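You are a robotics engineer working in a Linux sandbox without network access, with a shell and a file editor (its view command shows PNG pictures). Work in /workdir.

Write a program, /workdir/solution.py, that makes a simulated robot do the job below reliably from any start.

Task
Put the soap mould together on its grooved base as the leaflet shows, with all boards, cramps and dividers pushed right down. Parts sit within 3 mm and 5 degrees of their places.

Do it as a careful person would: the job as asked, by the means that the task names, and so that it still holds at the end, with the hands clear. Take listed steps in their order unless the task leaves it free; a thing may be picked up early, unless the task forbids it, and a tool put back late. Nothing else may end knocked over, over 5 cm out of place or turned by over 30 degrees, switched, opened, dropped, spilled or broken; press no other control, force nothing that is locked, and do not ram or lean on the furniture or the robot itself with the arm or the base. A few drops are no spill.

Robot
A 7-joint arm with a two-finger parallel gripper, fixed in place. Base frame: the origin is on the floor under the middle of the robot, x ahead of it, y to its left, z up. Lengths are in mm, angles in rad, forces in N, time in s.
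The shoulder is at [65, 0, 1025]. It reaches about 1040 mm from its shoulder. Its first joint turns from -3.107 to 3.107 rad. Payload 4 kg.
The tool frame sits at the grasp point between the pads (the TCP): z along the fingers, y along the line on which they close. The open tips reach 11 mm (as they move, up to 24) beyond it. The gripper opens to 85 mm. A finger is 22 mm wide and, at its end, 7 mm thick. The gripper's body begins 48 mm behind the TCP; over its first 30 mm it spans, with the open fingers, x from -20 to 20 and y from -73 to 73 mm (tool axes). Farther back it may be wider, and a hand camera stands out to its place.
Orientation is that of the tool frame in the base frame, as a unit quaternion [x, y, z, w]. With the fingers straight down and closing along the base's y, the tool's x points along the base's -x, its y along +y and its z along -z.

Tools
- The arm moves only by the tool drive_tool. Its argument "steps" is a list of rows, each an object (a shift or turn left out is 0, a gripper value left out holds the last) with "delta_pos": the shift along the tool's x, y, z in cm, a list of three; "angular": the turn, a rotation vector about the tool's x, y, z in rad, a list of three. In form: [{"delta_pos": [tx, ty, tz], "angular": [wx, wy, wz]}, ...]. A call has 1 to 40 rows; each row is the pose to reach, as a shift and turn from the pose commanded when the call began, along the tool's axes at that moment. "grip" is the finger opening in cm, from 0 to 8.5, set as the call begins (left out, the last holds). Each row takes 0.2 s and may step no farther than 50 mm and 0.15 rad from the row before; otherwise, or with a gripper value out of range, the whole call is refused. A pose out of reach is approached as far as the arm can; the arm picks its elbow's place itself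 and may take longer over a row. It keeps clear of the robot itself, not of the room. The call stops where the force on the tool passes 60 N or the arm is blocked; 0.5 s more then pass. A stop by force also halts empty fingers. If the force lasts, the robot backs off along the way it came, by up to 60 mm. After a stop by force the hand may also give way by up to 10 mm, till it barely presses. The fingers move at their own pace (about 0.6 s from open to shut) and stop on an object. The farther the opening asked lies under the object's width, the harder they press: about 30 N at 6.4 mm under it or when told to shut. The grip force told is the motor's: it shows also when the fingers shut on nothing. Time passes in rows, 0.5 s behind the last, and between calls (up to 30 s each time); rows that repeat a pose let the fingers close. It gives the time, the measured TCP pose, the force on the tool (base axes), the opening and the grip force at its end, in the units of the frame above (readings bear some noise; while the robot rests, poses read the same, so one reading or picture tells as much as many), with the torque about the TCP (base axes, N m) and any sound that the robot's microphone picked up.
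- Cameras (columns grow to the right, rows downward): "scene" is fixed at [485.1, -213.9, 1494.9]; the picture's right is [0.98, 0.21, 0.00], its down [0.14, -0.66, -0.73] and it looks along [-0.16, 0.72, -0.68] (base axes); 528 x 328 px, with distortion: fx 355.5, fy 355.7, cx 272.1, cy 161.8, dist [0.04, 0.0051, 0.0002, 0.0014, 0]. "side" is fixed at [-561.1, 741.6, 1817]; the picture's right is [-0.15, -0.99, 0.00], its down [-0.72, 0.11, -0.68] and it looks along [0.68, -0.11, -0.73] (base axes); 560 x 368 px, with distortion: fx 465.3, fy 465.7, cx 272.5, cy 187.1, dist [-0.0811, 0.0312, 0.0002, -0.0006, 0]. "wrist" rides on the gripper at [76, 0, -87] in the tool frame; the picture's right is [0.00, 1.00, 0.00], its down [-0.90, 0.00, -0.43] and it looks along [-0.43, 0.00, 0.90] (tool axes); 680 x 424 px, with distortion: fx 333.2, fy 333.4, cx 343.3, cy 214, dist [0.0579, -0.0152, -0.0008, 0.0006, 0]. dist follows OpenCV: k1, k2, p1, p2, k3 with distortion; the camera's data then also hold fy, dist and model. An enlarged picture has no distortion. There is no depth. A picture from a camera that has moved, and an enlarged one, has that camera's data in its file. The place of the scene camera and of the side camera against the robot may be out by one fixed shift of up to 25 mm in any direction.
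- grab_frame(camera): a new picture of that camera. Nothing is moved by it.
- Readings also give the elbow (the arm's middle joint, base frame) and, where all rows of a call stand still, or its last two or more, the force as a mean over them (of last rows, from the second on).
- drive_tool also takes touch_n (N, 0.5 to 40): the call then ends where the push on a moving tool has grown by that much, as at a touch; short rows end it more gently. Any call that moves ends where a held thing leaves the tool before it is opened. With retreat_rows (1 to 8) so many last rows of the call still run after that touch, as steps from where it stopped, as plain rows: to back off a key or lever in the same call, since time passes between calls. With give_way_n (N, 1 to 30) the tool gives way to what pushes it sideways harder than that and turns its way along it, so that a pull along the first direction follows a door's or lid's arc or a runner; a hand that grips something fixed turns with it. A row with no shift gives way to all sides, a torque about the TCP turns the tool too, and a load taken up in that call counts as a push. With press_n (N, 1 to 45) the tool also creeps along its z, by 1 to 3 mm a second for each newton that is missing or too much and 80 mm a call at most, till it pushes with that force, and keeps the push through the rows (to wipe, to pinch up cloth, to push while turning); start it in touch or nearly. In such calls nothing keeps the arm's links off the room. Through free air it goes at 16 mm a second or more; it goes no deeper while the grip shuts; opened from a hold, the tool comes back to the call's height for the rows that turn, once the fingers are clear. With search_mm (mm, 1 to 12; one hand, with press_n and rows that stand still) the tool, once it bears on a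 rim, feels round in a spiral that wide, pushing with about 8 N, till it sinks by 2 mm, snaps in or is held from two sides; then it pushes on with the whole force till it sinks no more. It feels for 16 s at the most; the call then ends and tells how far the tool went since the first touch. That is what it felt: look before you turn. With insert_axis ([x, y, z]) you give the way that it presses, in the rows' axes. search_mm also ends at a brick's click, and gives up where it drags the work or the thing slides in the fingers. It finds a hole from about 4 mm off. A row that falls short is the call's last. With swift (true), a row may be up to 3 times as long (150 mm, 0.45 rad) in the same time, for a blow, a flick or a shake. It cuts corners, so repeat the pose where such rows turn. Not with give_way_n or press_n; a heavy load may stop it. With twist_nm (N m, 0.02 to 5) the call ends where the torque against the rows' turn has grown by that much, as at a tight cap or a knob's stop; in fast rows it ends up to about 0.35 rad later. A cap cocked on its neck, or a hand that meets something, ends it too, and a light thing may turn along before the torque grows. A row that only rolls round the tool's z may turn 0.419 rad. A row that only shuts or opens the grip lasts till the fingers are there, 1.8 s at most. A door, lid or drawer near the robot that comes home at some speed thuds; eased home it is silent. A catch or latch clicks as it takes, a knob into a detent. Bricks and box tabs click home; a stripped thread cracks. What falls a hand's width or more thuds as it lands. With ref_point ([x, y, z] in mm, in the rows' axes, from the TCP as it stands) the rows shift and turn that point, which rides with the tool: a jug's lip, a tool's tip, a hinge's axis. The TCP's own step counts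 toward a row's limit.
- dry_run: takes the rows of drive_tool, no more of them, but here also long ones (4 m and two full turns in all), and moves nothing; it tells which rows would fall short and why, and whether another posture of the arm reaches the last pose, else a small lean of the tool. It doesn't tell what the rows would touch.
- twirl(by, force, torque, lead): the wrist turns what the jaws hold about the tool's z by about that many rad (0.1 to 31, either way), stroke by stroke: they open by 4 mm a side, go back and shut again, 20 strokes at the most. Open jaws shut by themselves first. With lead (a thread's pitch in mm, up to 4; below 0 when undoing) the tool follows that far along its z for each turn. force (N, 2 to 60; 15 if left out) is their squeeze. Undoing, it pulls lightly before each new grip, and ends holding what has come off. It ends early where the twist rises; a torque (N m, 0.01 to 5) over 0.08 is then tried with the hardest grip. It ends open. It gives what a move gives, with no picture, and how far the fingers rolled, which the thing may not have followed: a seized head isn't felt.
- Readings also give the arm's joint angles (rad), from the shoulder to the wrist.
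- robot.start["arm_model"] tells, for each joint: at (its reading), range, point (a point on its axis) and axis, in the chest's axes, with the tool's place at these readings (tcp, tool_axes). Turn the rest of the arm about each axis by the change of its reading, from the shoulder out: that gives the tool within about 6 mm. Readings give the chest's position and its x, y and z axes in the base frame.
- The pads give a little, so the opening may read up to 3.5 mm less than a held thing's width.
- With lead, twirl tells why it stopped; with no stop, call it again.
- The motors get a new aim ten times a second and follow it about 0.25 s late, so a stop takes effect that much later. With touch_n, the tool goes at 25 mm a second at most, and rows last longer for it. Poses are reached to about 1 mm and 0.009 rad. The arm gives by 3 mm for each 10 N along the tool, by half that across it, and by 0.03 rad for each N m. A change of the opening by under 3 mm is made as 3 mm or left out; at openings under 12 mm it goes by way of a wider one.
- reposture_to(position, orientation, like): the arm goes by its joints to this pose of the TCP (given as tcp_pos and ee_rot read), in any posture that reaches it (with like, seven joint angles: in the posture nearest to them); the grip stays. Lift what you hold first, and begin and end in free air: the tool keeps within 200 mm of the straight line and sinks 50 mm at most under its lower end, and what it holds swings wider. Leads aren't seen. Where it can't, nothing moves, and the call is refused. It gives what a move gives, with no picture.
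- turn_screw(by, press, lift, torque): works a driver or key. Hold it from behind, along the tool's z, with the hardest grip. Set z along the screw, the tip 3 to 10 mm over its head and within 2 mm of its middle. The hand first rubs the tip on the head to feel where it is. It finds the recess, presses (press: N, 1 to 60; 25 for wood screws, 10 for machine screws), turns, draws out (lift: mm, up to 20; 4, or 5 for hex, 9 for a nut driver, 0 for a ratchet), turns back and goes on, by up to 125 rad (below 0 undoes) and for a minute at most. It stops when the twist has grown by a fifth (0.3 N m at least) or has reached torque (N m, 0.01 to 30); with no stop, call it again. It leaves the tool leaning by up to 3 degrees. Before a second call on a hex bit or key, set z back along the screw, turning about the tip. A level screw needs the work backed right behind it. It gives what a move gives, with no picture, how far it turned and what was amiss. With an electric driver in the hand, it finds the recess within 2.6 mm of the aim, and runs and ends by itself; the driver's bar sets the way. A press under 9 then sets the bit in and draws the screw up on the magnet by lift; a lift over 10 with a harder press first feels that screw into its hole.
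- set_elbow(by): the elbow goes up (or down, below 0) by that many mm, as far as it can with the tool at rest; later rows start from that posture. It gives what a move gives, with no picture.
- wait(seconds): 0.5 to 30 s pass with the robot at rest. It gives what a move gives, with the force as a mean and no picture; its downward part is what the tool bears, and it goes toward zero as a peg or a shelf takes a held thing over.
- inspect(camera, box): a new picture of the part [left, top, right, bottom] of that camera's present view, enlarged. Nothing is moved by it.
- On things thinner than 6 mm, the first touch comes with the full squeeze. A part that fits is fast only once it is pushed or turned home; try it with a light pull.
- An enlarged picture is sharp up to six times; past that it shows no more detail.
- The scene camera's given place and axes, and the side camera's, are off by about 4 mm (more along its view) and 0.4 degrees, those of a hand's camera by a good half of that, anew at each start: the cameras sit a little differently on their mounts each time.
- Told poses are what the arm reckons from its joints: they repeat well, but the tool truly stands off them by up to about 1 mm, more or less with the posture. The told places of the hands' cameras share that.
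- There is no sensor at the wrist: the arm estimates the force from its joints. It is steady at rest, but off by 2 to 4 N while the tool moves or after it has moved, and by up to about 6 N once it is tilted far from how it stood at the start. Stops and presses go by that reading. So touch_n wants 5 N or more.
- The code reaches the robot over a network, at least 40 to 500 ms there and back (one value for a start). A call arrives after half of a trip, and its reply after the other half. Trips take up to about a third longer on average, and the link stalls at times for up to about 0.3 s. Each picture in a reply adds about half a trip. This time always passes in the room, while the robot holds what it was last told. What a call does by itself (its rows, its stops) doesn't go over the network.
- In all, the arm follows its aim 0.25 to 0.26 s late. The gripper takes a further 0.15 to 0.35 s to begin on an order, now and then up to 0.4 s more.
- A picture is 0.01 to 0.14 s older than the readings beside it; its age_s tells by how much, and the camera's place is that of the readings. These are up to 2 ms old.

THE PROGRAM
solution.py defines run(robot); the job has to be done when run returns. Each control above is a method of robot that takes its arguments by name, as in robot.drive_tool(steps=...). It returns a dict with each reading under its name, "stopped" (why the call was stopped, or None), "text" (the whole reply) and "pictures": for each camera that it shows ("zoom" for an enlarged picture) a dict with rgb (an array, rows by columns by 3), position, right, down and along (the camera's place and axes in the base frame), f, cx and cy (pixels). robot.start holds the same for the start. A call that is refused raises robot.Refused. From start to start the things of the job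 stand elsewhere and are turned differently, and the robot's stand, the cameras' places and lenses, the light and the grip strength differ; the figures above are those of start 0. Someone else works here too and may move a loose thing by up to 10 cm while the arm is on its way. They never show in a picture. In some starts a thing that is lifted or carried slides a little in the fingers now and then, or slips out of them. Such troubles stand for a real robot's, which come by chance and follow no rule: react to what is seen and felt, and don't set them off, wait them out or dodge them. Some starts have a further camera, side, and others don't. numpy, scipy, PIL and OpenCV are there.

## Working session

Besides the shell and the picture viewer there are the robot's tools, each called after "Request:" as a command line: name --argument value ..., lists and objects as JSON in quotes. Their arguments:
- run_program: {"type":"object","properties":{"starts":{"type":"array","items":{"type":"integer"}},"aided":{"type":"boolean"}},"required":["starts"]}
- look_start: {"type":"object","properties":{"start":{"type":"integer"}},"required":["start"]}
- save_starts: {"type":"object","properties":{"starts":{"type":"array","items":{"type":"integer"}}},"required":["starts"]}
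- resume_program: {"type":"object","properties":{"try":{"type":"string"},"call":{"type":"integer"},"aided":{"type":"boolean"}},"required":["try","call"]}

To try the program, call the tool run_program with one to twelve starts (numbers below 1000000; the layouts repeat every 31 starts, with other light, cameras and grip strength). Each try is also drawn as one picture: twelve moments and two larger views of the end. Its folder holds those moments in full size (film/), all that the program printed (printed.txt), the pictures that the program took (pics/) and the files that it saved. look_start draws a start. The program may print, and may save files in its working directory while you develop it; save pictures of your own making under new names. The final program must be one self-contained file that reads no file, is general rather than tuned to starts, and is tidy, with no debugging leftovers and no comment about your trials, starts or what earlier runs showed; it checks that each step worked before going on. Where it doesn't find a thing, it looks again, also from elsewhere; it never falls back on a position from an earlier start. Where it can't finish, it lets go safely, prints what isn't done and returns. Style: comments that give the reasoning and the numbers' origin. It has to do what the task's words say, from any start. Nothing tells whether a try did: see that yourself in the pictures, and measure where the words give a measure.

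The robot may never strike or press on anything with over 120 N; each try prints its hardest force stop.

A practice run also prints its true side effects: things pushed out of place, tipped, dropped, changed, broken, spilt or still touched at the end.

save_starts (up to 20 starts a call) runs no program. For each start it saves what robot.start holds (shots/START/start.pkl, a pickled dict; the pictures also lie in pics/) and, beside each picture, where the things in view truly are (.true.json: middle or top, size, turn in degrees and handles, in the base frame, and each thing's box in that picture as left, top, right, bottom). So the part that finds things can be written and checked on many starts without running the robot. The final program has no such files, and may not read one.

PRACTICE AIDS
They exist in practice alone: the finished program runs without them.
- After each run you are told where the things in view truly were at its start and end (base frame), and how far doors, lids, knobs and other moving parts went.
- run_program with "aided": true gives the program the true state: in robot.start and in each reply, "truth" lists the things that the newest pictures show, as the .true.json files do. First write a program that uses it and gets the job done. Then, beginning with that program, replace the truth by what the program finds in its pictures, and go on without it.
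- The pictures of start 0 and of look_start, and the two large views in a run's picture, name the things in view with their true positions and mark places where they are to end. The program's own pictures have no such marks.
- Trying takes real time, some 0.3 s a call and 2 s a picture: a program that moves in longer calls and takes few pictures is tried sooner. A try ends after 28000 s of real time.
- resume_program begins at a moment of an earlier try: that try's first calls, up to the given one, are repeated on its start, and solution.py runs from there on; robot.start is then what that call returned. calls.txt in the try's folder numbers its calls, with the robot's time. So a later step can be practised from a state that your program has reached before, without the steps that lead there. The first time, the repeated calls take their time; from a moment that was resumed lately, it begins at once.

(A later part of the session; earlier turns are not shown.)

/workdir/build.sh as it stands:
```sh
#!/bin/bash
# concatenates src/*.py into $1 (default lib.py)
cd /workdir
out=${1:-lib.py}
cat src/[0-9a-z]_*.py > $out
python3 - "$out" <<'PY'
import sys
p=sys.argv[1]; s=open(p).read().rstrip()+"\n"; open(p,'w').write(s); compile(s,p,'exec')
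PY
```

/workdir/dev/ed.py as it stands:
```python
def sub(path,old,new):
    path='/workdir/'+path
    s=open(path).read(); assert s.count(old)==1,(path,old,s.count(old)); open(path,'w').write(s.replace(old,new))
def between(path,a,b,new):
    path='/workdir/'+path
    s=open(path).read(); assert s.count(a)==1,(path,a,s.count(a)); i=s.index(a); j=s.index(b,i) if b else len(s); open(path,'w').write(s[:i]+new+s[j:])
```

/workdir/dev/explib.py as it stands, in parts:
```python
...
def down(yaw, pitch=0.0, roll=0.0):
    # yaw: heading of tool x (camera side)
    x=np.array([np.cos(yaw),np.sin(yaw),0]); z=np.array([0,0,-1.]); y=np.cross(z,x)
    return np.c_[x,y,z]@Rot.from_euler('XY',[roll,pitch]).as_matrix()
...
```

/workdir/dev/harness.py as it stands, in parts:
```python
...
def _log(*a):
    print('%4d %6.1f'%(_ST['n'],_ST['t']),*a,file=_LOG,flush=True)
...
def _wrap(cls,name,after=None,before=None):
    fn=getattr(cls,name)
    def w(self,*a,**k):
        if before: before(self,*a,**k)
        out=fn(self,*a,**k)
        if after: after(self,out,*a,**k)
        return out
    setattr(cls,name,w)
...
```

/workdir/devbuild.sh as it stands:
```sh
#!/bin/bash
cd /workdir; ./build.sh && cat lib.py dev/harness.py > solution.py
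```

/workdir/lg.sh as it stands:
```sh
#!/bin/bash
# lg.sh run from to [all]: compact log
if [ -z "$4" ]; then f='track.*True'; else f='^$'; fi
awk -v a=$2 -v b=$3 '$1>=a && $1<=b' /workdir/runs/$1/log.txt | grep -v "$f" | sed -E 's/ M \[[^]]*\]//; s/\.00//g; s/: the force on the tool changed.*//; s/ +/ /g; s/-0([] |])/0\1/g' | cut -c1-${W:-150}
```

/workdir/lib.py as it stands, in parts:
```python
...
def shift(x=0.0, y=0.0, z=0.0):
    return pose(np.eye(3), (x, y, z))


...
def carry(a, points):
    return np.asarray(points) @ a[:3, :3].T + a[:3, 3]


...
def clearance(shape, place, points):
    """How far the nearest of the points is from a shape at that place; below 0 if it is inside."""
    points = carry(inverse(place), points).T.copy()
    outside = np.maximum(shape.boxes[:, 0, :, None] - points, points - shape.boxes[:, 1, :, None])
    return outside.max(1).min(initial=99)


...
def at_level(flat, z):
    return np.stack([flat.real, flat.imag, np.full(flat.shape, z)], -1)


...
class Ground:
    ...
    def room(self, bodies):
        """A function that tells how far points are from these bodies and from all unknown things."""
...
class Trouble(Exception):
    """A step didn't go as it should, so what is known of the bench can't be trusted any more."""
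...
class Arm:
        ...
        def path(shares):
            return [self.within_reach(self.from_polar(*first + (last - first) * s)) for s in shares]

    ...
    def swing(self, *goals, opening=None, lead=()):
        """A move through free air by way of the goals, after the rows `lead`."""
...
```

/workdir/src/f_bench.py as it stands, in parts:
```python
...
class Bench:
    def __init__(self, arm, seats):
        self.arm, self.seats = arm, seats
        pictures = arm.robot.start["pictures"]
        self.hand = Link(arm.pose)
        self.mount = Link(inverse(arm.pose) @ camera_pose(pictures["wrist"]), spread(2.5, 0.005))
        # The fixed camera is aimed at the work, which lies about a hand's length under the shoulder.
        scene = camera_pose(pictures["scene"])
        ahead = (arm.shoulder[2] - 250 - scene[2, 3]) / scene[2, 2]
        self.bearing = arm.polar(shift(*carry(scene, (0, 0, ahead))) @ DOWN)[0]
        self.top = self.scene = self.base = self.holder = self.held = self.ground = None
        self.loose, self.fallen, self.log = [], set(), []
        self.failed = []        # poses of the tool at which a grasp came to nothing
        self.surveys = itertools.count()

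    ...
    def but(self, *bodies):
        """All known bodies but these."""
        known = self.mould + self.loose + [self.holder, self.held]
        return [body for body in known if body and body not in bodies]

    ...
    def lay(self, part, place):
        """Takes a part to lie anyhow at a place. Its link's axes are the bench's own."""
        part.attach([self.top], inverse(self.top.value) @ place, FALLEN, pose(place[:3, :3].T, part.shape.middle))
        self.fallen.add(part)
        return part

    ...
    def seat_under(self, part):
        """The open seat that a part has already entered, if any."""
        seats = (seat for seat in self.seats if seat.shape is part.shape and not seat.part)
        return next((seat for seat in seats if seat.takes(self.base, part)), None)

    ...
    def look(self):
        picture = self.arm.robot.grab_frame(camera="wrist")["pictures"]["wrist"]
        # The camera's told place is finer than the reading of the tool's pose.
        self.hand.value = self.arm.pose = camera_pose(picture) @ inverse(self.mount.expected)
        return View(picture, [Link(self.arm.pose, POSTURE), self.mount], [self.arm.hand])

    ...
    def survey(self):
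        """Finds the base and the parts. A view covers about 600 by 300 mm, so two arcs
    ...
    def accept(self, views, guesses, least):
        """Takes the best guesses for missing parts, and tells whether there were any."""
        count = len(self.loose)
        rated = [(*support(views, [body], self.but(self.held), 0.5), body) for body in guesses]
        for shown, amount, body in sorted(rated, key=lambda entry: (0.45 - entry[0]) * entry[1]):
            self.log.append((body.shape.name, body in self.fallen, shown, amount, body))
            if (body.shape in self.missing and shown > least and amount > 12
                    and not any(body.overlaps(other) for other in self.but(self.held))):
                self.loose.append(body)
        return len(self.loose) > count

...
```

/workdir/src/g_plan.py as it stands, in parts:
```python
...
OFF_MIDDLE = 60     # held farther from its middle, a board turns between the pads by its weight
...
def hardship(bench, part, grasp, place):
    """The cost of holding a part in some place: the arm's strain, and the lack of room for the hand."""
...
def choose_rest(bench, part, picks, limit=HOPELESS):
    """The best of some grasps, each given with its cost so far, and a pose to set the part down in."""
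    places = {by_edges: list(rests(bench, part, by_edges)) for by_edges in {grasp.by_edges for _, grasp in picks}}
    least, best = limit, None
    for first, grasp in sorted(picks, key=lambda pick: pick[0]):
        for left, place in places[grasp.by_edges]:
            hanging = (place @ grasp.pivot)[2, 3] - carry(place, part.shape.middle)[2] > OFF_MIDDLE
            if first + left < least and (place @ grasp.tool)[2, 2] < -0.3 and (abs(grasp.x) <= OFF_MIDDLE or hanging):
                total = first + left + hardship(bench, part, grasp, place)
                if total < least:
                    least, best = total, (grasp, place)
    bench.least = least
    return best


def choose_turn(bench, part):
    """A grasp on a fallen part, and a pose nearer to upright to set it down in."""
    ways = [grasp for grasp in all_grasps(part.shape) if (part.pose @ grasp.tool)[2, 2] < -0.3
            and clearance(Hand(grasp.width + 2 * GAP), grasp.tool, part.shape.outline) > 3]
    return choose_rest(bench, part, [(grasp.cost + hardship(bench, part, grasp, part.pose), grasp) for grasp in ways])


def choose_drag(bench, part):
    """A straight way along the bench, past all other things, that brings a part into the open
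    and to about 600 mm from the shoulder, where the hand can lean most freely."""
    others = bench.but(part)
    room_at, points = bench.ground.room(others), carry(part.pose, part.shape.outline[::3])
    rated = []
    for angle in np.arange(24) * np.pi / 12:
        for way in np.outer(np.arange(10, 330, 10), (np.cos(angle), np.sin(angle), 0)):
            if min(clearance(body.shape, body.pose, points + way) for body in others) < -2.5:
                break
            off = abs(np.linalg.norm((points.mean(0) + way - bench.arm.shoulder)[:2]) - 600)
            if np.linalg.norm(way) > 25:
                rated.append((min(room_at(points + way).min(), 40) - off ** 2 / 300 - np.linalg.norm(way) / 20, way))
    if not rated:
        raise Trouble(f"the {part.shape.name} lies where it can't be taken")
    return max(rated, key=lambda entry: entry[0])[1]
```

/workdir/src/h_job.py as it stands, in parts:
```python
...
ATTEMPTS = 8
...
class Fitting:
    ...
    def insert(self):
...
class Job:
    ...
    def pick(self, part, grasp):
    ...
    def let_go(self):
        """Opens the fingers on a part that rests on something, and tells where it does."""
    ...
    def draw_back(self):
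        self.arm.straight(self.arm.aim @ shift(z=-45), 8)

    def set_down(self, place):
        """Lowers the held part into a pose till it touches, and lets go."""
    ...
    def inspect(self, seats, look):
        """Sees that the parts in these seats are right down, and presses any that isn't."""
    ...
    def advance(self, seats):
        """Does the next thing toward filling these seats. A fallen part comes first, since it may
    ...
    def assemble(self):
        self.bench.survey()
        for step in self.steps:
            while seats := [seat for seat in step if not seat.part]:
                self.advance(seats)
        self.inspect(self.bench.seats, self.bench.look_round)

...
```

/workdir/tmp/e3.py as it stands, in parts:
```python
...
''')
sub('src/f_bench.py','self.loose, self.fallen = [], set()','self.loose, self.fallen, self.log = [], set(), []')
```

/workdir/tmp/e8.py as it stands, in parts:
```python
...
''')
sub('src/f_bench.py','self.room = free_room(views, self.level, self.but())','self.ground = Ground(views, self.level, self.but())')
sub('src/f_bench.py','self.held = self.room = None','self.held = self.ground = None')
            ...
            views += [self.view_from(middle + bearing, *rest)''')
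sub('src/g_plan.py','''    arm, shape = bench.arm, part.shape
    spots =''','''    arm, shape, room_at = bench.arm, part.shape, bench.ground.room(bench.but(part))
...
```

```bash
cd /workdir && cat src/h_job.py; cat dev/harness.py dev/drop.py
```

```text
# ---------------------------------------------------------------------------------------------
# The job
# ---------------------------------------------------------------------------------------------

HEADROOM = 40.0     # mm between what travels and what stands; a held part may sag by 25 of them
HOVER = 3.0         # mm; a part's foot over a gate while it is lined up
TOUCH = 10.0        # N; well over the error in the arm's force
PUSH = 25.0         # N; the most that one stroke may add
PRESS = 45.0        # N; the stiffest fits need that much
ATTEMPTS = 8
RIGHT_DOWN = 1.8    # mm; the task allows 3, and heights are seen to about 1


class Fitting:
    """Brings the held part down into its seat, by sight and by touch.

    The joints have 1 mm of play, and their eased edges take a part from about 1.3 mm off. A
    corner that catches turns the part between the pads before the arm feels it, so the part
    passes each gate in a short stroke with a look behind it.
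    """

    def __init__(self, bench, seat, grasp):
        self.bench, self.arm, self.part, self.seat = bench, bench.arm, bench.held, seat
        self.roll = grasp.roll_at(self.arm, seat.aim(bench.base, seat.gates[0] + 8))
        self.bias = np.eye(4)

    def see(self):
        views = self.bench.look_at(self.part)
        self.bench.see_held(views)
        self.bench.see_mould(views)

    def aim(self, z):
        """The part's pose with its foot at height z. A cramp's legs would wedge in the notches,
        so they go over the sides 4 mm beside them."""
        aside = 4 * (self.seat.shape is CRAMP and z > self.seat.gates[1] + 8)
        return self.seat.aim(self.bench.base, z) @ self.bias @ shift(y=aside) @ turn(x=self.roll)

    def heights(self):
        return carry(inverse(self.bench.base.pose) @ self.part.pose, self.part.shape.feet)[:, 2]

    def line_up(self, z):
        """Each move ends up to a millimetre off at the corners, so it takes turns of moving and
        looking till one falls well. The drag of a joint bends the arm aside by a millimetre more,
        so a part that drags is lined up with the push kept on."""
        feet, trim, limit = self.part.shape.feet, np.zeros(6), np.array(spread(1.0, 0.006))
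        bend = self.arm.aim @ inverse(self.arm.pose) if self.arm.lag > 1.5 else np.eye(4)
        for turns in range(10):
            miss = inverse(self.aim(z)) @ self.part.pose
            if (abs(carry(miss, feet) - feet) < np.multiply((0.35, 0.4, 1.2), 1 + 0.13 * turns)).all():
                return
            if turns:
                trim = np.clip(trim + 0.6 * difference(miss, np.eye(4)) * (1, 1, 1, 0, 1, 1), -limit, limit)
            # Rocking the part a little about its foot makes the arm's steps fall differently.
            rock = turn(x=0.006 * np.sin(2.4 * turns))
            self.arm.straight(bend @ self.bench.tool_for(self.aim(z) @ offset(trim) @ rock), 12)
            if turns % 5 == 0:
                self.see()
            else:
                self.bench.look()

    def stroke(self, z):
        """Straight down, just as the part is lined up."""
        self.arm.straight(shift(z=z - self.heights().mean()) @ self.arm.aim, 4, PUSH)

    def sink(self, z):
        """Tells whether the part got down to height z. One that drags is held up by a share of
        each stroke, and so gets more of them, as long as it stays level."""
        for _ in range(4 if self.part.shape in DIVIDERS else 1):
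            self.stroke(z)
            self.see()
            if self.heights().max() < z + 2.5 or np.ptp(self.heights()) > 3.5:
                break
        return self.heights().max() < z + 4

    def pass_gate(self, gate):
        z = gate + HOVER
        if gate < self.seat.gates[0]:
            self.sink(z)
            z = self.heights().mean()
        for across in (0, 0.8, -0.8, 0, 0):
            self.line_up(z)
            self.bias = np.eye(4)
            if self.part.shape is CRAMP and gate < RIM:
                # There is no way back: out of the notches, a cramp would take the sides along.
                return self.stroke(self.seat.release)
            if self.sink(max(gate - 8, self.seat.release)):
                return
            # Lifting frees a corner that has caught. The next try keeps a little farther from it.
            self.bias = shift(np.clip(np.diff(self.heights())[0] / 4, -0.7, 0.7), across)
            self.arm.straight(shift(z=self.arm.lag + 2) @ self.arm.aim, 4)
            z = gate + HOVER
        raise Trouble(f"the {self.part.shape.name} doesn't go down")

    def insert(self):
        self.see()
        for gate in self.seat.gates:
            if self.heights().max() > gate - 4:
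                self.pass_gate(gate)
        if self.seat.release < self.seat.gates[-1] - 8:
            self.stroke(self.seat.release - 2)


class Job:
    def __init__(self, robot):
        self.arm = Arm(robot)
        self.steps = leaflet()
        self.bench = Bench(self.arm, sum(self.steps, []))
        self.grasp = None       # on a part that has been found to be held and may have been lifted

    def travel(self, goal, opening=None):
        """Draws the hand up slowly out of where it is, and goes over all things to the goal."""
        arm, bench = self.arm, self.bench
        lead = arm.line(shift(z=30) @ arm.aim, 10.5)
        stops = [lead[-1], goal]
        if max(stop[2, 2] for stop in stops) > -np.cos(0.7):
            # From one steep lean to another the wrist might flip, so the hand is righted in between.
            stops[1:1] = [arm.from_polar(*arm.polar(stop)[:4]) for stop in stops]
        points = carry(inverse(bench.hand.value), bench.held.corners) if bench.held else [(0, 0, Hand(0).tip)]
        hang = max(tool[2, 3] - carry(tool, points)[:, 2].min() for tool in arm.route(lead[-1], stops))
        stops = [shift(z=max(bench.highest + HEADROOM + hang - stop[2, 3], 0)) @ stop for stop in stops]
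        if bench.held:
            arm.swing(*stops, goal, lead=lead)
        else:
            arm.swing(stops[0], lead=lead)
            arm.untwist()
            arm.swing(*stops[1:], goal, opening=opening)

    def pick(self, part, grasp):
        arm, bench = self.arm, self.bench

        def tool(off):
            return grasp.drawn_out(part.pose, off) @ grasp.at_pick(arm, part.pose)[0]

        bench.failed.append(tool(0))
        self.travel(shift(z=50) @ tool(grasp.depth + 22), grasp.at_pick(arm, part.pose)[1])
        bench.see_part(part)
        arm.swing(tool(grasp.depth + 8))
        bench.see_part(part)
        if arm.straight(tool(0), 4, TOUCH):
            raise Trouble(f"the fingers met something beside the {part.shape.name}")
        bench.see_part(part)
        arm.set_opening(0)
        bench.take(part, grasp)
        bench.see_held(bench.look_at(part))
        bench.failed.pop()
        self.grasp = grasp

    def let_go(self):
        """Opens the fingers on a part that rests on something, and tells where it does."""
        arm, bench = self.arm, self.bench
        arm.ease_off()
        bench.look()
        part, bench.held, self.grasp = bench.held, None, None
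        bench.loose.append(bench.lay(part, part.pose))
        arm.set_opening(arm.opening + 1 + 2 * GAP)
        return part

    def draw_back(self):
        self.arm.straight(self.arm.aim @ shift(z=-45), 8)

    def set_down(self, place):
        """Lowers the held part into a pose till it touches, and lets go."""
        arm, bench, part = self.arm, self.bench, self.bench.held
        over = shift(z=bench.level + OVERHEAD - carry(place, part.shape.corners)[:, 2].min()) @ place
        self.travel(bench.tool_for(over))
        for _ in range(2):
            with contextlib.suppress(Trouble):      # it has to go down, however it hangs
                bench.see_held(bench.look_at(part))
            arm.straight(bench.tool_for(over), 12)
        if not (arm.straight(shift(z=8 - OVERHEAD) @ arm.aim, 5, TOUCH) or arm.straight(shift(z=-40) @ arm.aim, 1.5, 6)):
            raise Trouble(f"the {part.shape.name} doesn't touch the bench")
        if arm.empty:
            raise Trouble(f"the {part.shape.name} is not in the fingers")
        self.let_go()
        self.draw_back()

    def put(self, seat):
        arm, bench = self.arm, self.bench
        entered = seat.takes(bench.base, bench.held)
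        fitting = Fitting(bench, seat, self.grasp)
        if not entered:
            self.travel(bench.tool_for(fitting.aim(seat.gates[0] + HEADROOM)))
        fitting.insert()
        part = self.let_go()
        if part.shape in TIGHT:
            self.press(seat, part)
        else:
            bench.settle(seat, part)
            arm.straight(shift(z=70) @ arm.aim, 12)

    def pointing(self, point, yaw):
        """The tool's pose with the tips of the shut fingers at a point."""
        tool = shift(*point) @ turn(z=yaw) @ DOWN @ shift(z=-Hand(0).tip)
        return self.arm.lean(tool, shift(*point) @ turn(z=self.arm.polar(tool)[0] + np.pi / 2))[1] @ tool

    def drag(self, part, way):
        """Sets the shut fingers on a lying part, over its middle so that it doesn't tip, and draws
        it along: their rubber holds it better than the bench does."""
        arm = self.arm
        middle = carry(part.pose, (0, 0, part.shape.height - part.shape.core.height / 2))
        tool = self.pointing(middle + (0, 0, 45), arm.polar(shift(*middle) @ DOWN)[0])
        self.travel(tool, 0)
        if arm.straight(shift(z=-60) @ arm.aim, 2, touch=6):
            arm.drive(arm.line(shift(*way) @ arm.aim, 8), press_n=TOUCH, insert_axis=(-arm.aim[2, :3]).tolist())
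        self.draw_back()

    def press(self, seat, part, toward=0.0):
        """Pushes a part right down with the tips of the shut fingers, set aslant on its top at
        some share of the way from its middle toward its end."""
        arm, over = self.arm, carry(part.pose, (toward * part.shape.length / 2, 0, part.shape.height + 12))
        self.bench.settle(seat, part)
        tool = self.pointing(over, heading(arm.pose) - 0.5 * np.sign(arm.joints[6]))
        if arm.pose[2, 3] < tool[2, 3]:
            arm.straight(shift(z=tool[2, 3] - arm.pose[2, 3]) @ arm.aim, 10)
        arm.swing(tool, opening=0)
        way = over[2] - part.pose[2, 3] - part.shape.height
        arm.straight(shift(z=-way - GIVE * PRESS) @ arm.aim, 5, touch=40)
        arm.straight(shift(z=30) @ tool, 15)

    def inspect(self, seats, look):
        """Sees that the parts in these seats are right down, and presses any that isn't."""
        bench = self.bench
        for _ in range(2 + len(seats)):
            views = look(*[seat.part for seat in seats])
            bench.see_mould(views)
            proud = {seat: bench.see_seated(views, seat) for seat in seats}
            seat = max(seats, key=lambda seat: proud[seat].max())
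            ends = proud[seat]
            if ends.max() < RIGHT_DOWN:
                return
            self.press(seat, seat.part, 0.7 * np.clip((ends[0] - ends[1]) / ends.max(), -1, 1))
        raise Trouble(f"the {seat.shape.name} doesn't stay down")

    def turn_up(self, part):
        """Brings a fallen part a step nearer to standing."""
        if plan := choose_turn(self.bench, part):
            self.pick(part, plan[0])
            self.set_down(plan[1])
        else:
            self.drag(part, choose_drag(self.bench, part))
            self.bench.survey()

    def advance(self, seats):
        """Does the next thing toward filling these seats. A fallen part comes first, since it may
        lie in the others' way, and of several the highest."""
        bench, shape = self.bench, seats[0].shape
        parts = [part for part in bench.loose if part.shape is shape]
        if fallen := bench.fallen.intersection(parts):
            parts = [max(fallen, key=lambda part: part.corners[:, 2].mean())]
        if not parts:
            raise Trouble(f"a {shape.name} is not to be found")
        part, seat = parts[0], bench.seat_under(parts[0])
        if not part.upright:
            return self.turn_up(part)
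        if seat and carry(inverse(bench.base.pose) @ part.pose, shape.feet)[:, 2].max() < seat.gates[-1] - 2:
            self.press(seat, part)
        else:
            seat, part, grasp, seat.place = choose(bench, [seat] if seat else seats, parts)
            self.pick(part, grasp)
            self.put(seat)
        self.inspect([seat], bench.look_at)

    def assemble(self):
        self.bench.survey()
        for step in self.steps:
            while seats := [seat for seat in step if not seat.part]:
                self.advance(seats)
        self.inspect(self.bench.seats, self.bench.look_round)

    def free_hand(self):
        """Leaves a held part where it rests or sticks; one that hangs free is set down."""
        arm, bench = self.arm, self.bench
        if arm.empty:
            bench.held = self.grasp = None
        if bench.held:
            bench.look()
            if self.grasp and not bench.seat_under(bench.held):
                return self.set_down(choose_rest(bench, bench.held, [(0, self.grasp)], np.inf)[1])
            self.let_go()
        self.draw_back()

    def work(self):
        for attempt in range(ATTEMPTS):
            try:
                if attempt:
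                    self.free_hand()
                self.assemble()
                break
            except (Trouble, self.arm.robot.Refused) as trouble:
                self.note(trouble)
        self.arm.swing(shift(z=100) @ self.arm.pose)

    def note(self, trouble):
        pass


def run(robot):
    Job(robot).work()


# ======== dev harness (not part of the final program) ========
import pickle as _pk, traceback as _tb, time as _time
_LOG=open('log.txt','w'); _REC=[]; _ST={'t':0.0,'n':0}; _FITS=[]
def _log(*a):
    print('%4d %6.1f'%(_ST['n'],_ST['t']),*a,file=_LOG,flush=True)
def _f(v): 
    v=np.asarray(v,float)
    if v.shape==(6,): return '[%.2f %.2f %.2f|%.0f %.0f %.0f]'%(*v[:3],*v[3:]*1000)
    return '['+' '.join('%.1f'%x for x in v)+']'
class _Robot:
    def __init__(s,r):
        s._r=r; s.start=dict(r.start); s.Refused=r.Refused
        if 'arm_model' not in s.start or 'scene' not in s.start.get('pictures',{}):
            s.start.update(r.wait(seconds=0.5)); s.start.setdefault('arm_model',{'point':[[60,0,0],[60,0,0]]})
            s.start['pictures']={c:s.grab_frame(camera=c)['pictures'][c] for c in ('scene','wrist')}
    def __getattr__(s,name):
        fn=getattr(s._r,name)
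        def call(**kw):
            r=fn(**kw); _ST['n']+=1; _ST['t']=r.get('time_s',_ST['t'])
            _REC.append((name,kw,{k:(v if k!='pictures' else {c:{a:b for a,b in p.items() if a!='rgb'} for c,p in v.items()}) for k,v in r.items()}))
            if r.get('truth'): _ST['truth']=r['truth']
            if 'tcp_pos' in r:
                extra=[l for l in r['text'].split('\n') if l and l.split(':')[0] not in r and not l.startswith('joints allow')]+[str(r[k]) for k in r if 'sound' in k or 'heard' in k]
                st=kw.get('steps'); d=_f(np.r_[np.array(st[-1]['delta_pos'])*10,st[-1]['angular']])+'x%d'%len(st) if st else ''
                _log('   ',name[:5],d,{k:round(v,1) if isinstance(v,float) else v for k,v in kw.items() if k not in('steps','insert_axis')} or '','F',_f(r['ft_force']),'M',r['moment'],'w',r['grip_width'],(r['stopped'] or '')[:60],*[e[:150] for e in extra if e!=r['stopped']])
            return r
        return call
def _wrap(cls,name,after=None,before=None):
    fn=getattr(cls,name)
    def w(self,*a,**k):
        if before: before(self,*a,**k)
        out=fn(self,*a,**k)
        if after: after(self,out,*a,**k)
        return out
    setattr(cls,name,w)
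_init=Trouble.__init__
def _ti(self,*a): _log('TROUBLE',*a); _ST.setdefault('troubles',[]).append('%d:%s'%(_ST['n'],a[0].replace('the arm stopped (stopped in ','').replace('the ','')[:40])); _init(self,*a)
Trouble.__init__=_ti
def _tracked(b,out,view,bodies,*a,**k):
    s=' '.join('%.2f/%.0f'%support([v],bodies,b.but(*bodies)) for v in view); l=bodies[0].link
    _log('  track',bodies[0].shape.name,'held' if bodies[0] is b.held else '',out,s,_f(difference(_ST['before'],l.value)),'' if bodies[0] is b.held else 'top'+_f(difference(b.top.expected,b.top.value)))
    for i,v in enumerate(view): _FITS.append((_ST['n']-len(view)+1+i,v.pose,[(x.shape.name,x.pose) for x in b.but()]))
_wrap(Bench,'track',_tracked,lambda b,view,bodies,*a,**k:_ST.update(before=bodies[0].link.value))
_NAMES={'grooved mould base':BASE,'long mould side':SIDE,'short mould end':END,'dark wooden cramp':CRAMP,'long white divider':LONG,'short white divider':SHORT}
def _miss(body):
    c=carry(body.pose,(0,0,body.shape.height/2))
    d=[np.array(t['centre'])-c for t in _ST.get('truth',[]) if _NAMES.get(t['name']) is body.shape]
    return min(d,key=np.linalg.norm) if d else None
def _held(b,out,*a):
    x,y=_miss(b.held),_miss(b.base)
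    if x is not None and y is not None:
        e=(x-y)@b.held.pose[:3,:3]; _log('  track truth-est',_f(e),'BAD' if abs(e).max()>1.6 else 'True')
_wrap(Bench,'see_held',_held)
def _surveyed(b,out,*a,**k):
    _log('SURVEY level %.1f'%b.level,'mount',_f(difference(b.mount.expected,b.mount.value)),[(x.shape.name,x.pose[:3,3].round().tolist(),round(np.degrees(heading(x.pose)))) for x in b.but(b.held,*b.seated)],'seated',len(b.seated))
_wrap(Bench,'survey',_surveyed)
_wrap(Job,'pick',before=lambda j,part,g:_log('PICK',part.shape.name,_f(part.pose[:3,3]),'x',g.x,'pitch %.2f'%g.pitch,'depth',g.depth,'roll %.2f'%g.at_pick(j.arm,part.pose)[2]))
def _seats(j): return ' '.join(_f(difference(j.bench.base.pose@s.place,s.part.pose)) for st in j.steps for s in st if s.part)
_wrap(Job,'put',None,lambda j,seat,*a:_log('PUT',seat.shape.name,_f(seat.place[:3,3])))
def _proud(b,out,views,seat):
    x,y=_miss(seat.part),_miss(b.base)
    _log(' proud',seat.shape.name,_f(out),'%.2f'%support(views,[seat.part],b.but(seat.part))[0],'truth-est %.1f'%(x-y)[2] if x is not None and y is not None else '')
    if out.max()>RIGHT_DOWN: _ST.setdefault('troubles',[]).append('%d:proud %s'%(_ST['n'],seat.shape.name[-7:]))
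_wrap(Bench,'see_seated',_proud)
def _where(j,z):
    m=carry(inverse(j.aim(z))@j.part.pose,j.part.shape.feet)-j.part.shape.feet
    return 'x %.1f y %.1f %.1f z %.1f %.1f'%(m[0,0],*m[:,1],*m[:,2])
_wrap(Fitting,'line_up',lambda j,out,z:_log(' lined %.0f'%z,_where(j,z)))
def _sunk(j,out,z):
    _log(' sunk %.0f'%z,_where(j,z),'F',_f(j.arm.force@j.part.pose[:3,:3]),'lag %.1f'%j.arm.lag,'' if out else 'MISS')
    if not out: _ST.setdefault('troubles',[]).append('%d:%s@%.0f'%(_ST['n'],j.part.shape.name[-7:],z))
_wrap(Fitting,'sink',_sunk)
_wrap(Bench,'place_scene_camera',lambda b,out:_log('SCENE',_f(difference(b.scene.links[1].expected,b.scene.links[1].value))))
_wrap(Job,'note',lambda j,out,t:_log('CAUGHT',type(t).__name__,t) or (isinstance(t,Trouble) or _ST.setdefault('troubles',[]).append('%d:REFUSED %s'%(_ST['n'],str(t)[:60]))))
_wrap(Job,'set_down',None,lambda j,place:_log('SETDOWN',_f(place[:3,3]),'up',_f(place[2,:3]),'cost %.0f'%j.bench.least,'polar',_f(j.arm.polar(j.bench.tool_for(place)).tolist()+[0])) or _ST.setdefault('troubles',[]).append('%d:down%d'%(_ST['n'],abs(place[2,:3]).argmax())))
_wrap(Job,'let_go',lambda j,part:_log(' let go, up',np.round(part.pose[2,:3],3),'low %.1f'%(part.corners[:,2].min()-j.bench.level)))
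_wrap(Bench,'examine',lambda b,out,part:_log('EXAMINE',part.shape.name,out,_f(part.corners.mean(0)),'up',np.round(part.pose[2,:3],2),'miss',_miss(part)))
_wrap(Job,'drag',None,lambda j,part,way:_log('DRAG',_f(part.corners.mean(0)),_f(way)) or _ST.setdefault('troubles',[]).append('%d:drag'%_ST['n']))
_wrap(Job,'__init__',lambda j,*a:_ST.update(job=j))
_run=run
def run(robot):
    t=_time.time()
    try: _run(_Robot(robot))
    except Exception: print(_tb.format_exc()[-160:]); _log(_tb.format_exc())
    finally:
        _pk.dump((robot.start,_REC,_FITS),open('rec.pkl','wb'))
        print('real %.0f s'%(_time.time()-t),_ST.get('troubles',''))

# ---- practice only: lets parts go on the way, to try the recovery
_rng=np.random.default_rng(); _PLAN=[]
_drive=Arm.drive; _put=Job.put
def _dropping(arm,goals,opening=None,touch=None,**kw):
    u=_ST.pop('drop',None)
    if u is None: return _drive(arm,goals,opening,touch,**kw)
    i=max(int(u*len(goals)),2); _drive(arm,goals[:i]); _drive(arm,(goals[i:]+goals[-1:]*4)[:4],arm.opening+9); _drive(arm,[arm.aim]*3)
    _log('DROPPED %.2f'%u); _drive(arm,[arm.aim]*4,0)
    raise Trouble('DROP %s %.2f'%(_ST['job'].bench.held.shape.name[-7:],u))
Arm.drive=_dropping
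def _put2(j,seat):
    if seat.shape in _PLAN and not seat.takes(j.bench.base,j.bench.held) and (_rng.random()<0.5 or sum(s.shape is seat.shape and not s.part for s in j.bench.seats)<=_PLAN.count(seat.shape)):
        _PLAN.remove(seat.shape); _ST['drop']=_rng.uniform(*_RANGE)
    _put(j,seat)
Job.put=_put2
_init2=Job.__init__
def _ji(j,r):
    _init2(j,r); j.steps=j.steps[:_STEPS]
    if _STEPS<5: ins=j.inspect; j.inspect=lambda seats,look:ins([s for s in seats if s.part],look)
Job.__init__=_ji
```

```bash
cd /workdir && cp -r src bak/src_032 && W=190 ./lg.sh 032_start6 212 250 all; ./devbuild.sh; nproc
```

```text
 212 708.2 drive [87.59 -0.03 84.92|0 0 0]x25 {'touch_n': 10.0} F [0.3 -0.8 -0.4] w 61.9 
 213 710.9 drive [28.72 -0.01 27.84|0 0 0]x27 {'touch_n': 6} F [0.7 -1.1 0.4] w 61.9 stopped in row 9
 215 714.0 drive [0 0 0|0 0 0]x4 {'grip': 7.4} F [0.9 -0.7 0.3] w 74.5 
 215 714.0 let go, up [-1. 08 -03] low 2.1
 216 716.2 drive [0 0 -45|0 0 0]x6 F [1.2 -1.2 0.0] w 74.5 
 216 716.2 PICK long side [651.6 -300.0 912.4] x 0.0 pitch 0.78 depth 12 roll 0
 217 720.0 drive [-133.31 0.82 -127.43|0 0 0]x10 F [0.0 -0.1 -0.4] w 74.5 
 218 728.2 drive [-57.49 -50.74 12.72|17 1214 1709]x36 {'grip': 2.5} F [2.0 -1.0 -1.0] w 24.8 
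 220 728.2 track long side True 0.90/15 0.86/30 [0.41 -0.25 -2.58|3 9 4] top[-0.03 -0.25 0.04|2 -1 0]
 221 731.8 drive [-36.70 1.58 58.36|8 -5 3]x5 F [1.5 -0.4 -1.4] w 24.8 
 223 731.8 track long side True 0.82/17 0.82/28 [0.06 -0.05 0.40|2 1 3] top[-0.05 -0.18 -0.22|1 -1 0]
 224 735.5 drive [0.38 0.15 27.20|1 0 -1]x7 {'touch_n': 10.0} F [1.1 -1.5 -0.7] w 24.8 
 226 735.5 track long side True 0.83/15 0.83/23 [0.01 -0.10 -0.19|0 0 0] top[-0.23 -0.57 0.28|0 -1 -1]
 227 738.9 drive [0 0 0|0 0 0]x4 {'grip': 0.0} F [1.3 -1.3 -0.6] w 14.0 
 229 738.9 track long side held True 0.92/9 0.84/26 [0.04 -0.06 0|1 -1 -3] 
 229 738.9 track truth-est [-0.3 0.1 1.0] True
 229 738.9 SETDOWN [600.8 -260.0 747.0] up [0.0 0.0 1.0] cost 66 polar [-0.2 472.5 794.2 2.3 0.0 -0.8 0.0]
 230 749.6 drive [100.33 -234.48 -71.49|269 -957 -1629]x39 F [1.5 -1.7 -2.4] w 14.0 
 231 753.4 drive [123.25 0.44 253.78|1 -339 0]x14 F [0.4 -2.0 0.2] w 14.0 
 233 753.4 track long side held False 0.57/9 0.03/14 [0 0 0|0 0 0] 
 233 753.4 track long side held False 0.14/17 0.04/11 [0 0 0|0 0 0] 
 233 753.4 track long side held True 0.81/9 0/0 [-2.43 0.03 -1.84|0 -7 0] 
 233 753.4 track truth-est [-4.8 0.1 -22.4] BAD
 234 756.5 drive [8.22 0.26 1.88|1 -306 1]x4 F [-0.5 0.3 0.5] w 14.0 
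 236 756.5 track long side held False 0.20/9 0.03/16 [0 0 0|0 0 0] 
 236 756.5 track long side held False 0.11/9 0.03/7 [0 0 0|0 0 0] 
 236 756.5 track long side held False 0.39/17 0/0 [0 0 0|0 0 0] 
 236 756.5 track long side held False 0.11/19 0.04/7 [0 0 0|0 0 0] 
 236 756.5 track long side held True 0.50/20 0/0 [0.09 0.14 4.35|3 170 1] 
 236 756.5 track truth-est [1.3 -1.9 -0.9] BAD
 237 760.4 drive [5.72 0.13 7.06|-2 -430 1]x6 F [0.8 -0.4 -0.7] w 14.0 
 238 764.8 drive [121.89 0.17 5.20|0 0 0]x25 {'touch_n': 10.0} F [1.5 -2.0 1.0] w 14.0 stopped in row 18
 240 767.6 drive [0 0 0|0 0 0]x4 {'grip': 2.6} F [1.1 -1.6 3.7] w 25.5 
 240 767.6 let go, up [-0.023 -02 1. ] low 49.5
 241 769.8 drive [0 0 -45|0 0 0]x6 F [0.0 -0.7 0.0] w 25.5 
 241 769.8 PICK long side [599.2 -260.3 800.6] x 40 pitch 0 depth 30 roll 0
 242 772.6 drive [-89.80 -0.23 -5.97|0 0 0]x8 F [-0.2 -0.2 0.8] w 25.5 
 243 781.4 drive [-37.49 6.66 230.33|1965 361 2077]x39 {'grip': 2.5} F [1.5 -0.8 0.0] w 25.5 
 244 784.5 drive [27.64 18.27 -3.15|2 -23 363]x10 {'grip': 2.5} F [0.9 -0.7 -0.7] w 25.5 
 246 784.5 track long side False 0.33/28 0.15/43 [0 0 0|0 0 0] top[-0.23 -0.57 0.28|0 -1 -1]
 246 784.5 TROUBLE the long side is no longer where it was
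 246 784.5 CAUGHT Trouble the long side is no longer where it was
 247 788.0 drive [0 0 -45|0 0 0]x6 F [0.5 -0.5 -0.2] w 25.5 
 248 789.7 drive [-1.39 -0.60 -41.49|-1 8 -4]x4 F [1.7 -1.2 -0.5] w 25.5 
 249 796.1 drive [-770.38 27 -22.34|482 255 -2172]x27 F [1.8 -1.4 -1.5] w 25.5 
2
```

```bash
cd /workdir && cat dev/show.py; python3 dev/show.py runs/032_start6 2 0.8 232 233 235 236
```

```text
# python3 dev/show.py run_dir cols scale call...   : overlays of the fitted state at those calls
from viz import *
import glob,json,os
d=sys.argv[1]; start,REC,FITS=pickle.load(open(d+'/rec.pkl','rb'))
S={s.name:s for s in (BASE,SIDE,END,CRAMP,LONG,SHORT,HOLDER)}
FILES=sorted([f for f in glob.glob(d+'/pics/*.png') if '/000_' not in f],key=lambda f:int(os.path.basename(f).split('_')[0]))
def picture(n):
    c,P=list(REC[n-1][2]['pictures'].items())[0]; P=dict(P)
    P['rgb']=cv2.imread(FILES[sum(1 for r in REC[:n] if r[2].get('pictures'))-1])[...,::-1]; return P
ims=[]
if os.path.exists('tmp/a.png'): os.remove('tmp/a.png')
for n in map(int,sys.argv[4:]):
    while not REC[n-1][2].get('pictures'): n-=1
    f=[x for x in FITS if x[0]==n]
    v=View(picture(n),[Link(f[-1][1] if f else camera_pose(picture(n)),POSTURE)])
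    im=draw(v,[Body(S[a],[Link(p,POSTURE)]) for a,p in (f[-1][2] if f else [])],scale=float(sys.argv[3]),col=(255,255,0))
    cv2.putText(im,str(n),(5,20),0,0.7,(0,255,255),2); ims.append(im)
mont(ims,'tmp/a.png',int(sys.argv[2]))
```

View /workdir/tmp/a.png

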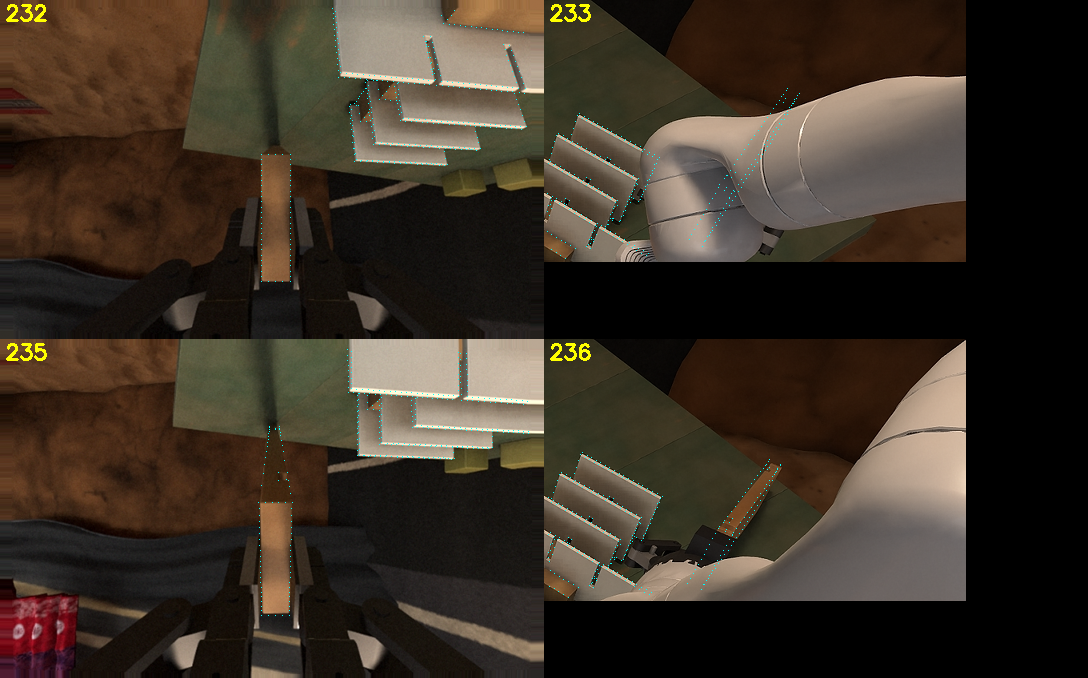

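```bash
cd /workdir && cat dev/ed.py && cat > tmp/e1.py <<'EOF'
import sys; sys.path.insert(0,'dev')
from ed import *
sub('src/g_plan.py','''    for first, grasp in sorted(picks, key=lambda pick: pick[0]):
        for left, place in places[grasp.by_edges]:
            hanging = (place @ grasp.pivot)[2, 3] - carry(place, part.shape.middle)[2] > OFF_MIDDLE
            if first + left < least and (place @ grasp.tool)[2, 2] < -0.3 and (abs(grasp.x) <= OFF_MIDDLE or hanging):
                total = first + left + hardship(bench, part, grasp, place)
                if total < least:
                    least, best = total, (grasp, place)
    bench.least = least
    return best
''','''    for first, grasp in sorted(picks, key=lambda pick: pick[0]):
        lever = grasp.pivot[:3, 3] - part.shape.middle
        for left, place in places[grasp.by_edges]:
            steady = abs(lever[0]) < OFF_MIDDLE + 10 or place[2, :3] @ lever > OFF_MIDDLE     # balanced, or hanging
            if steady and first + left < least and (place @ grasp.tool)[2, 2] < -0.3:
                total = first + left + hardship(bench, part, grasp, place)
                if total < least:
                    least, best = total, (grasp, place)
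    return best
''')
between('src/g_plan.py','def choose_drag(','\n\n\n','''def choose_drag(bench, part):
    """A straight way along the bench, past all other things, to where a part can be taken: in
    the open and about 600 mm from the shoulder, the hand can lean most freely."""
    others, place = bench.but(part), part.pose
    room_at, points = bench.ground.room(others), carry(place, part.shape.outline[::3])

    def free(way):
        return min(clearance(body.shape, body.pose, points + way) for body in others) > -2.5

    def cost(way):
        off = np.linalg.norm((points.mean(0) + way - bench.arm.shoulder)[:2]) - 600
        return off ** 2 / 300 + np.linalg.norm(way) / 20 - min(room_at(points + way).min(), 40)

    rays = [np.outer(np.arange(10, 330, 10), (np.cos(angle), np.sin(angle), 0)) for angle in np.arange(24) * np.pi / 12]
    rays = [list(itertools.takewhile(free, ray))[2:] for ray in rays]
    ways = sorted((min(ray, key=cost) for ray in rays if ray), key=cost)[:8]
    if not ways:
        raise Trouble(f"the {part.shape.name} lies where it can't be taken")
    way = next((way for way in ways if choose_turn(bench, bench.lay(part, shift(*way) @ place))), ways[0])
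    bench.lay(part, place)
    return way''') if False else None
s=open('src/g_plan.py').read(); i=s.index('def choose_drag(')
s=s[:i]+'''def choose_drag(bench, part):
    """A straight way along the bench, past all other things, to where a part can be taken: in
    the open and about 600 mm from the shoulder, the hand can lean most freely."""
    others, place = bench.but(part), part.pose
    room_at, points = bench.ground.room(others), carry(place, part.shape.outline[::3])

    def free(way):
        return min(clearance(body.shape, body.pose, points + way) for body in others) > -2.5

    def cost(way):
        off = np.linalg.norm((points.mean(0) + way - bench.arm.shoulder)[:2]) - 600
        return off ** 2 / 300 + np.linalg.norm(way) / 20 - min(room_at(points + way).min(), 40)

    rays = [at_level(np.arange(10, 330, 10) * np.exp(1j * angle), 0) for angle in np.arange(24) * np.pi / 12]
    rays = [list(itertools.takewhile(free, ray))[2:] for ray in rays]
    ways = sorted((min(ray, key=cost) for ray in rays if ray), key=cost)[:8]
    if not ways:
        raise Trouble(f"the {part.shape.name} lies where it can't be taken")
    way = next((way for way in ways if choose_turn(bench, bench.lay(part, shift(*way) @ place))), ways[0])
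    bench.lay(part, place)
    return way


'''
open('src/g_plan.py','w').write(s)
sub('src/f_bench.py','self.loose, self.fallen, self.log = [], set(), []','self.loose, self.fallen = [], set()')
sub('src/f_bench.py','''            self.log.append((body.shape.name, body in self.fallen, shown, amount, body))
''','')
s=open('src/h_job.py').read(); i=s.index('    def assemble(self):')
s=s[:i]+'''    def assemble(self):
        self.bench.survey()
        for step in self.steps:
            for moves in itertools.count():
                if not (seats := [seat for seat in step if not seat.part]):
                    break
                if moves == 5 * len(step):      # enough for every part to be set up first
                    raise Trouble(f"a {step[0].shape.name} can't be set up")
                self.advance(seats)
        self.inspect(self.bench.seats, self.bench.look_round)

    def free_hand(self):
        """Leaves a held part where it rests or sticks; one that hangs free is set down."""
        arm, bench = self.arm, self.bench
        if arm.empty:
            bench.held = self.grasp = None
        if bench.held:
            bench.look()
            if self.grasp and not bench.seat_under(bench.held):
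                return self.set_down(choose_rest(bench, bench.held, [(0, self.grasp)], np.inf)[1])
            self.let_go()
        self.draw_back()

    def withdraw(self):
        self.arm.swing(shift(z=100) @ self.arm.pose)

    def succeeds(self, *actions):
        try:
            for action in actions:
                action()
        except (Trouble, self.arm.robot.Refused) as trouble:
            self.trouble = trouble
            return False
        return True

    def work(self):
        """After any trouble the hand is freed, and the job is taken up from a fresh survey."""
        done = self.succeeds(self.assemble) or any(self.succeeds(self.free_hand, self.assemble) for _ in range(ATTEMPTS))
        if not done:
            any(self.succeeds(self.free_hand) for _ in range(3))
            left = [seat.shape.name for seat in self.bench.seats if not seat.part]
            print(f"The mould is not finished: {self.trouble}. Parts not in place: {', '.join(left) or 'none'}.")
        self.succeeds(self.withdraw)


def run(robot):
    Job(robot).work()
'''
s=s.replace("ATTEMPTS = 8\n","ATTEMPTS = 15       # fresh starts after trouble: more than one for each of the ten parts\n")
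s=s.replace("""may have been lifted
""","""may have been lifted
        self.trouble = None     # the latest
""")
open('src/h_job.py','w').write(s)
sub('dev/harness.py',"""_wrap(Job,'note',lambda j,out,t:_log('CAUGHT',type(t).__name__,t) or (isinstance(t,Trouble) or _ST.setdefault('troubles',[]).append('%d:REFUSED %s'%(_ST['n'],str(t)[:60]))))""",
"""_wrap(Job,'succeeds',lambda j,out,*a:out or _log('CAUGHT',type(j.trouble).__name__,j.trouble) or (isinstance(j.trouble,Trouble) or _ST.setdefault('troubles',[]).append('%d:REFUSED %s'%(_ST['n'],str(j.trouble)[:60]))))""")
sub('dev/harness.py',"'cost %.0f'%j.bench.least,","")
EOF
python3 tmp/e1.py && ./devbuild.sh && grep -n "self.held" src/f_bench.py
```

```text
def sub(path,old,new):
    path='/workdir/'+path
    s=open(path).read(); assert s.count(old)==1,(path,old,s.count(old)); open(path,'w').write(s.replace(old,new))
def between(path,a,b,new):
    path='/workdir/'+path
    s=open(path).read(); assert s.count(a)==1,(path,a,s.count(a)); i=s.index(a); j=s.index(b,i) if b else len(s); open(path,'w').write(s[:i]+new+s[j:])
27:        self.top = self.scene = self.base = self.holder = self.held = self.ground = None
40:        for part in self.loose + [self.held] * bool(self.held):
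54:        return max(body.corners[:, 2].max() for body in self.but(self.held))
58:        known = self.mould + self.loose + [self.holder, self.held]
79:        self.held = part
88:        return place @ inverse(chained(self.held.links[1:])[-1])
169:        fit(views, bodies, links, self.but(self.held, *bodies), reach)
218:        (self.adjust if self.scene else self.calibrate)(views, self.but(self.held), 2)
222:            if seat.part and support(views, [seat.part], self.but(seat.part, self.held))[0] < SEEN - 0.15:
233:            fit(views, [body], [body.link], self.but(self.held), 3)
240:        others = self.but(self.held)
251:        rated = [(*support(views, [body], self.but(self.held), 0.5), body) for body in guesses]
254:                    and not any(body.overlaps(other) for other in self.but(self.held))):
259:        views = [view.without(self.but(self.held)) for view in views]
268:        others = self.but(self.held, self.holder)
304:        if bodies[0] is not self.held:      # the bench seems to move as the error of the told pose changes
363:            raise Trouble(f"the {self.held.shape.name} is not in the fingers")
364:        link, last = self.held.link, self.held.link.value
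367:            if self.track(views, [self.held], *steps):
370:        raise Trouble(f"the {self.held.shape.name} has shifted in the fingers")
```

```bash
cd /workdir && sed -i -e '40s/self.loose + \[self.held\] \* bool(self.held)/self.loose/' -e '169s/self.but(self.held, \*bodies)/self.but(*bodies)/' -e '218,259s/self.but(self.held)/self.but()/' -e '222s/self.but(seat.part, self.held)/self.but(seat.part)/' -e '268s/self.but(self.held, self.holder)/self.but(self.holder)/' src/f_bench.py && ./devbuild.sh
```

```text
(no output)
```

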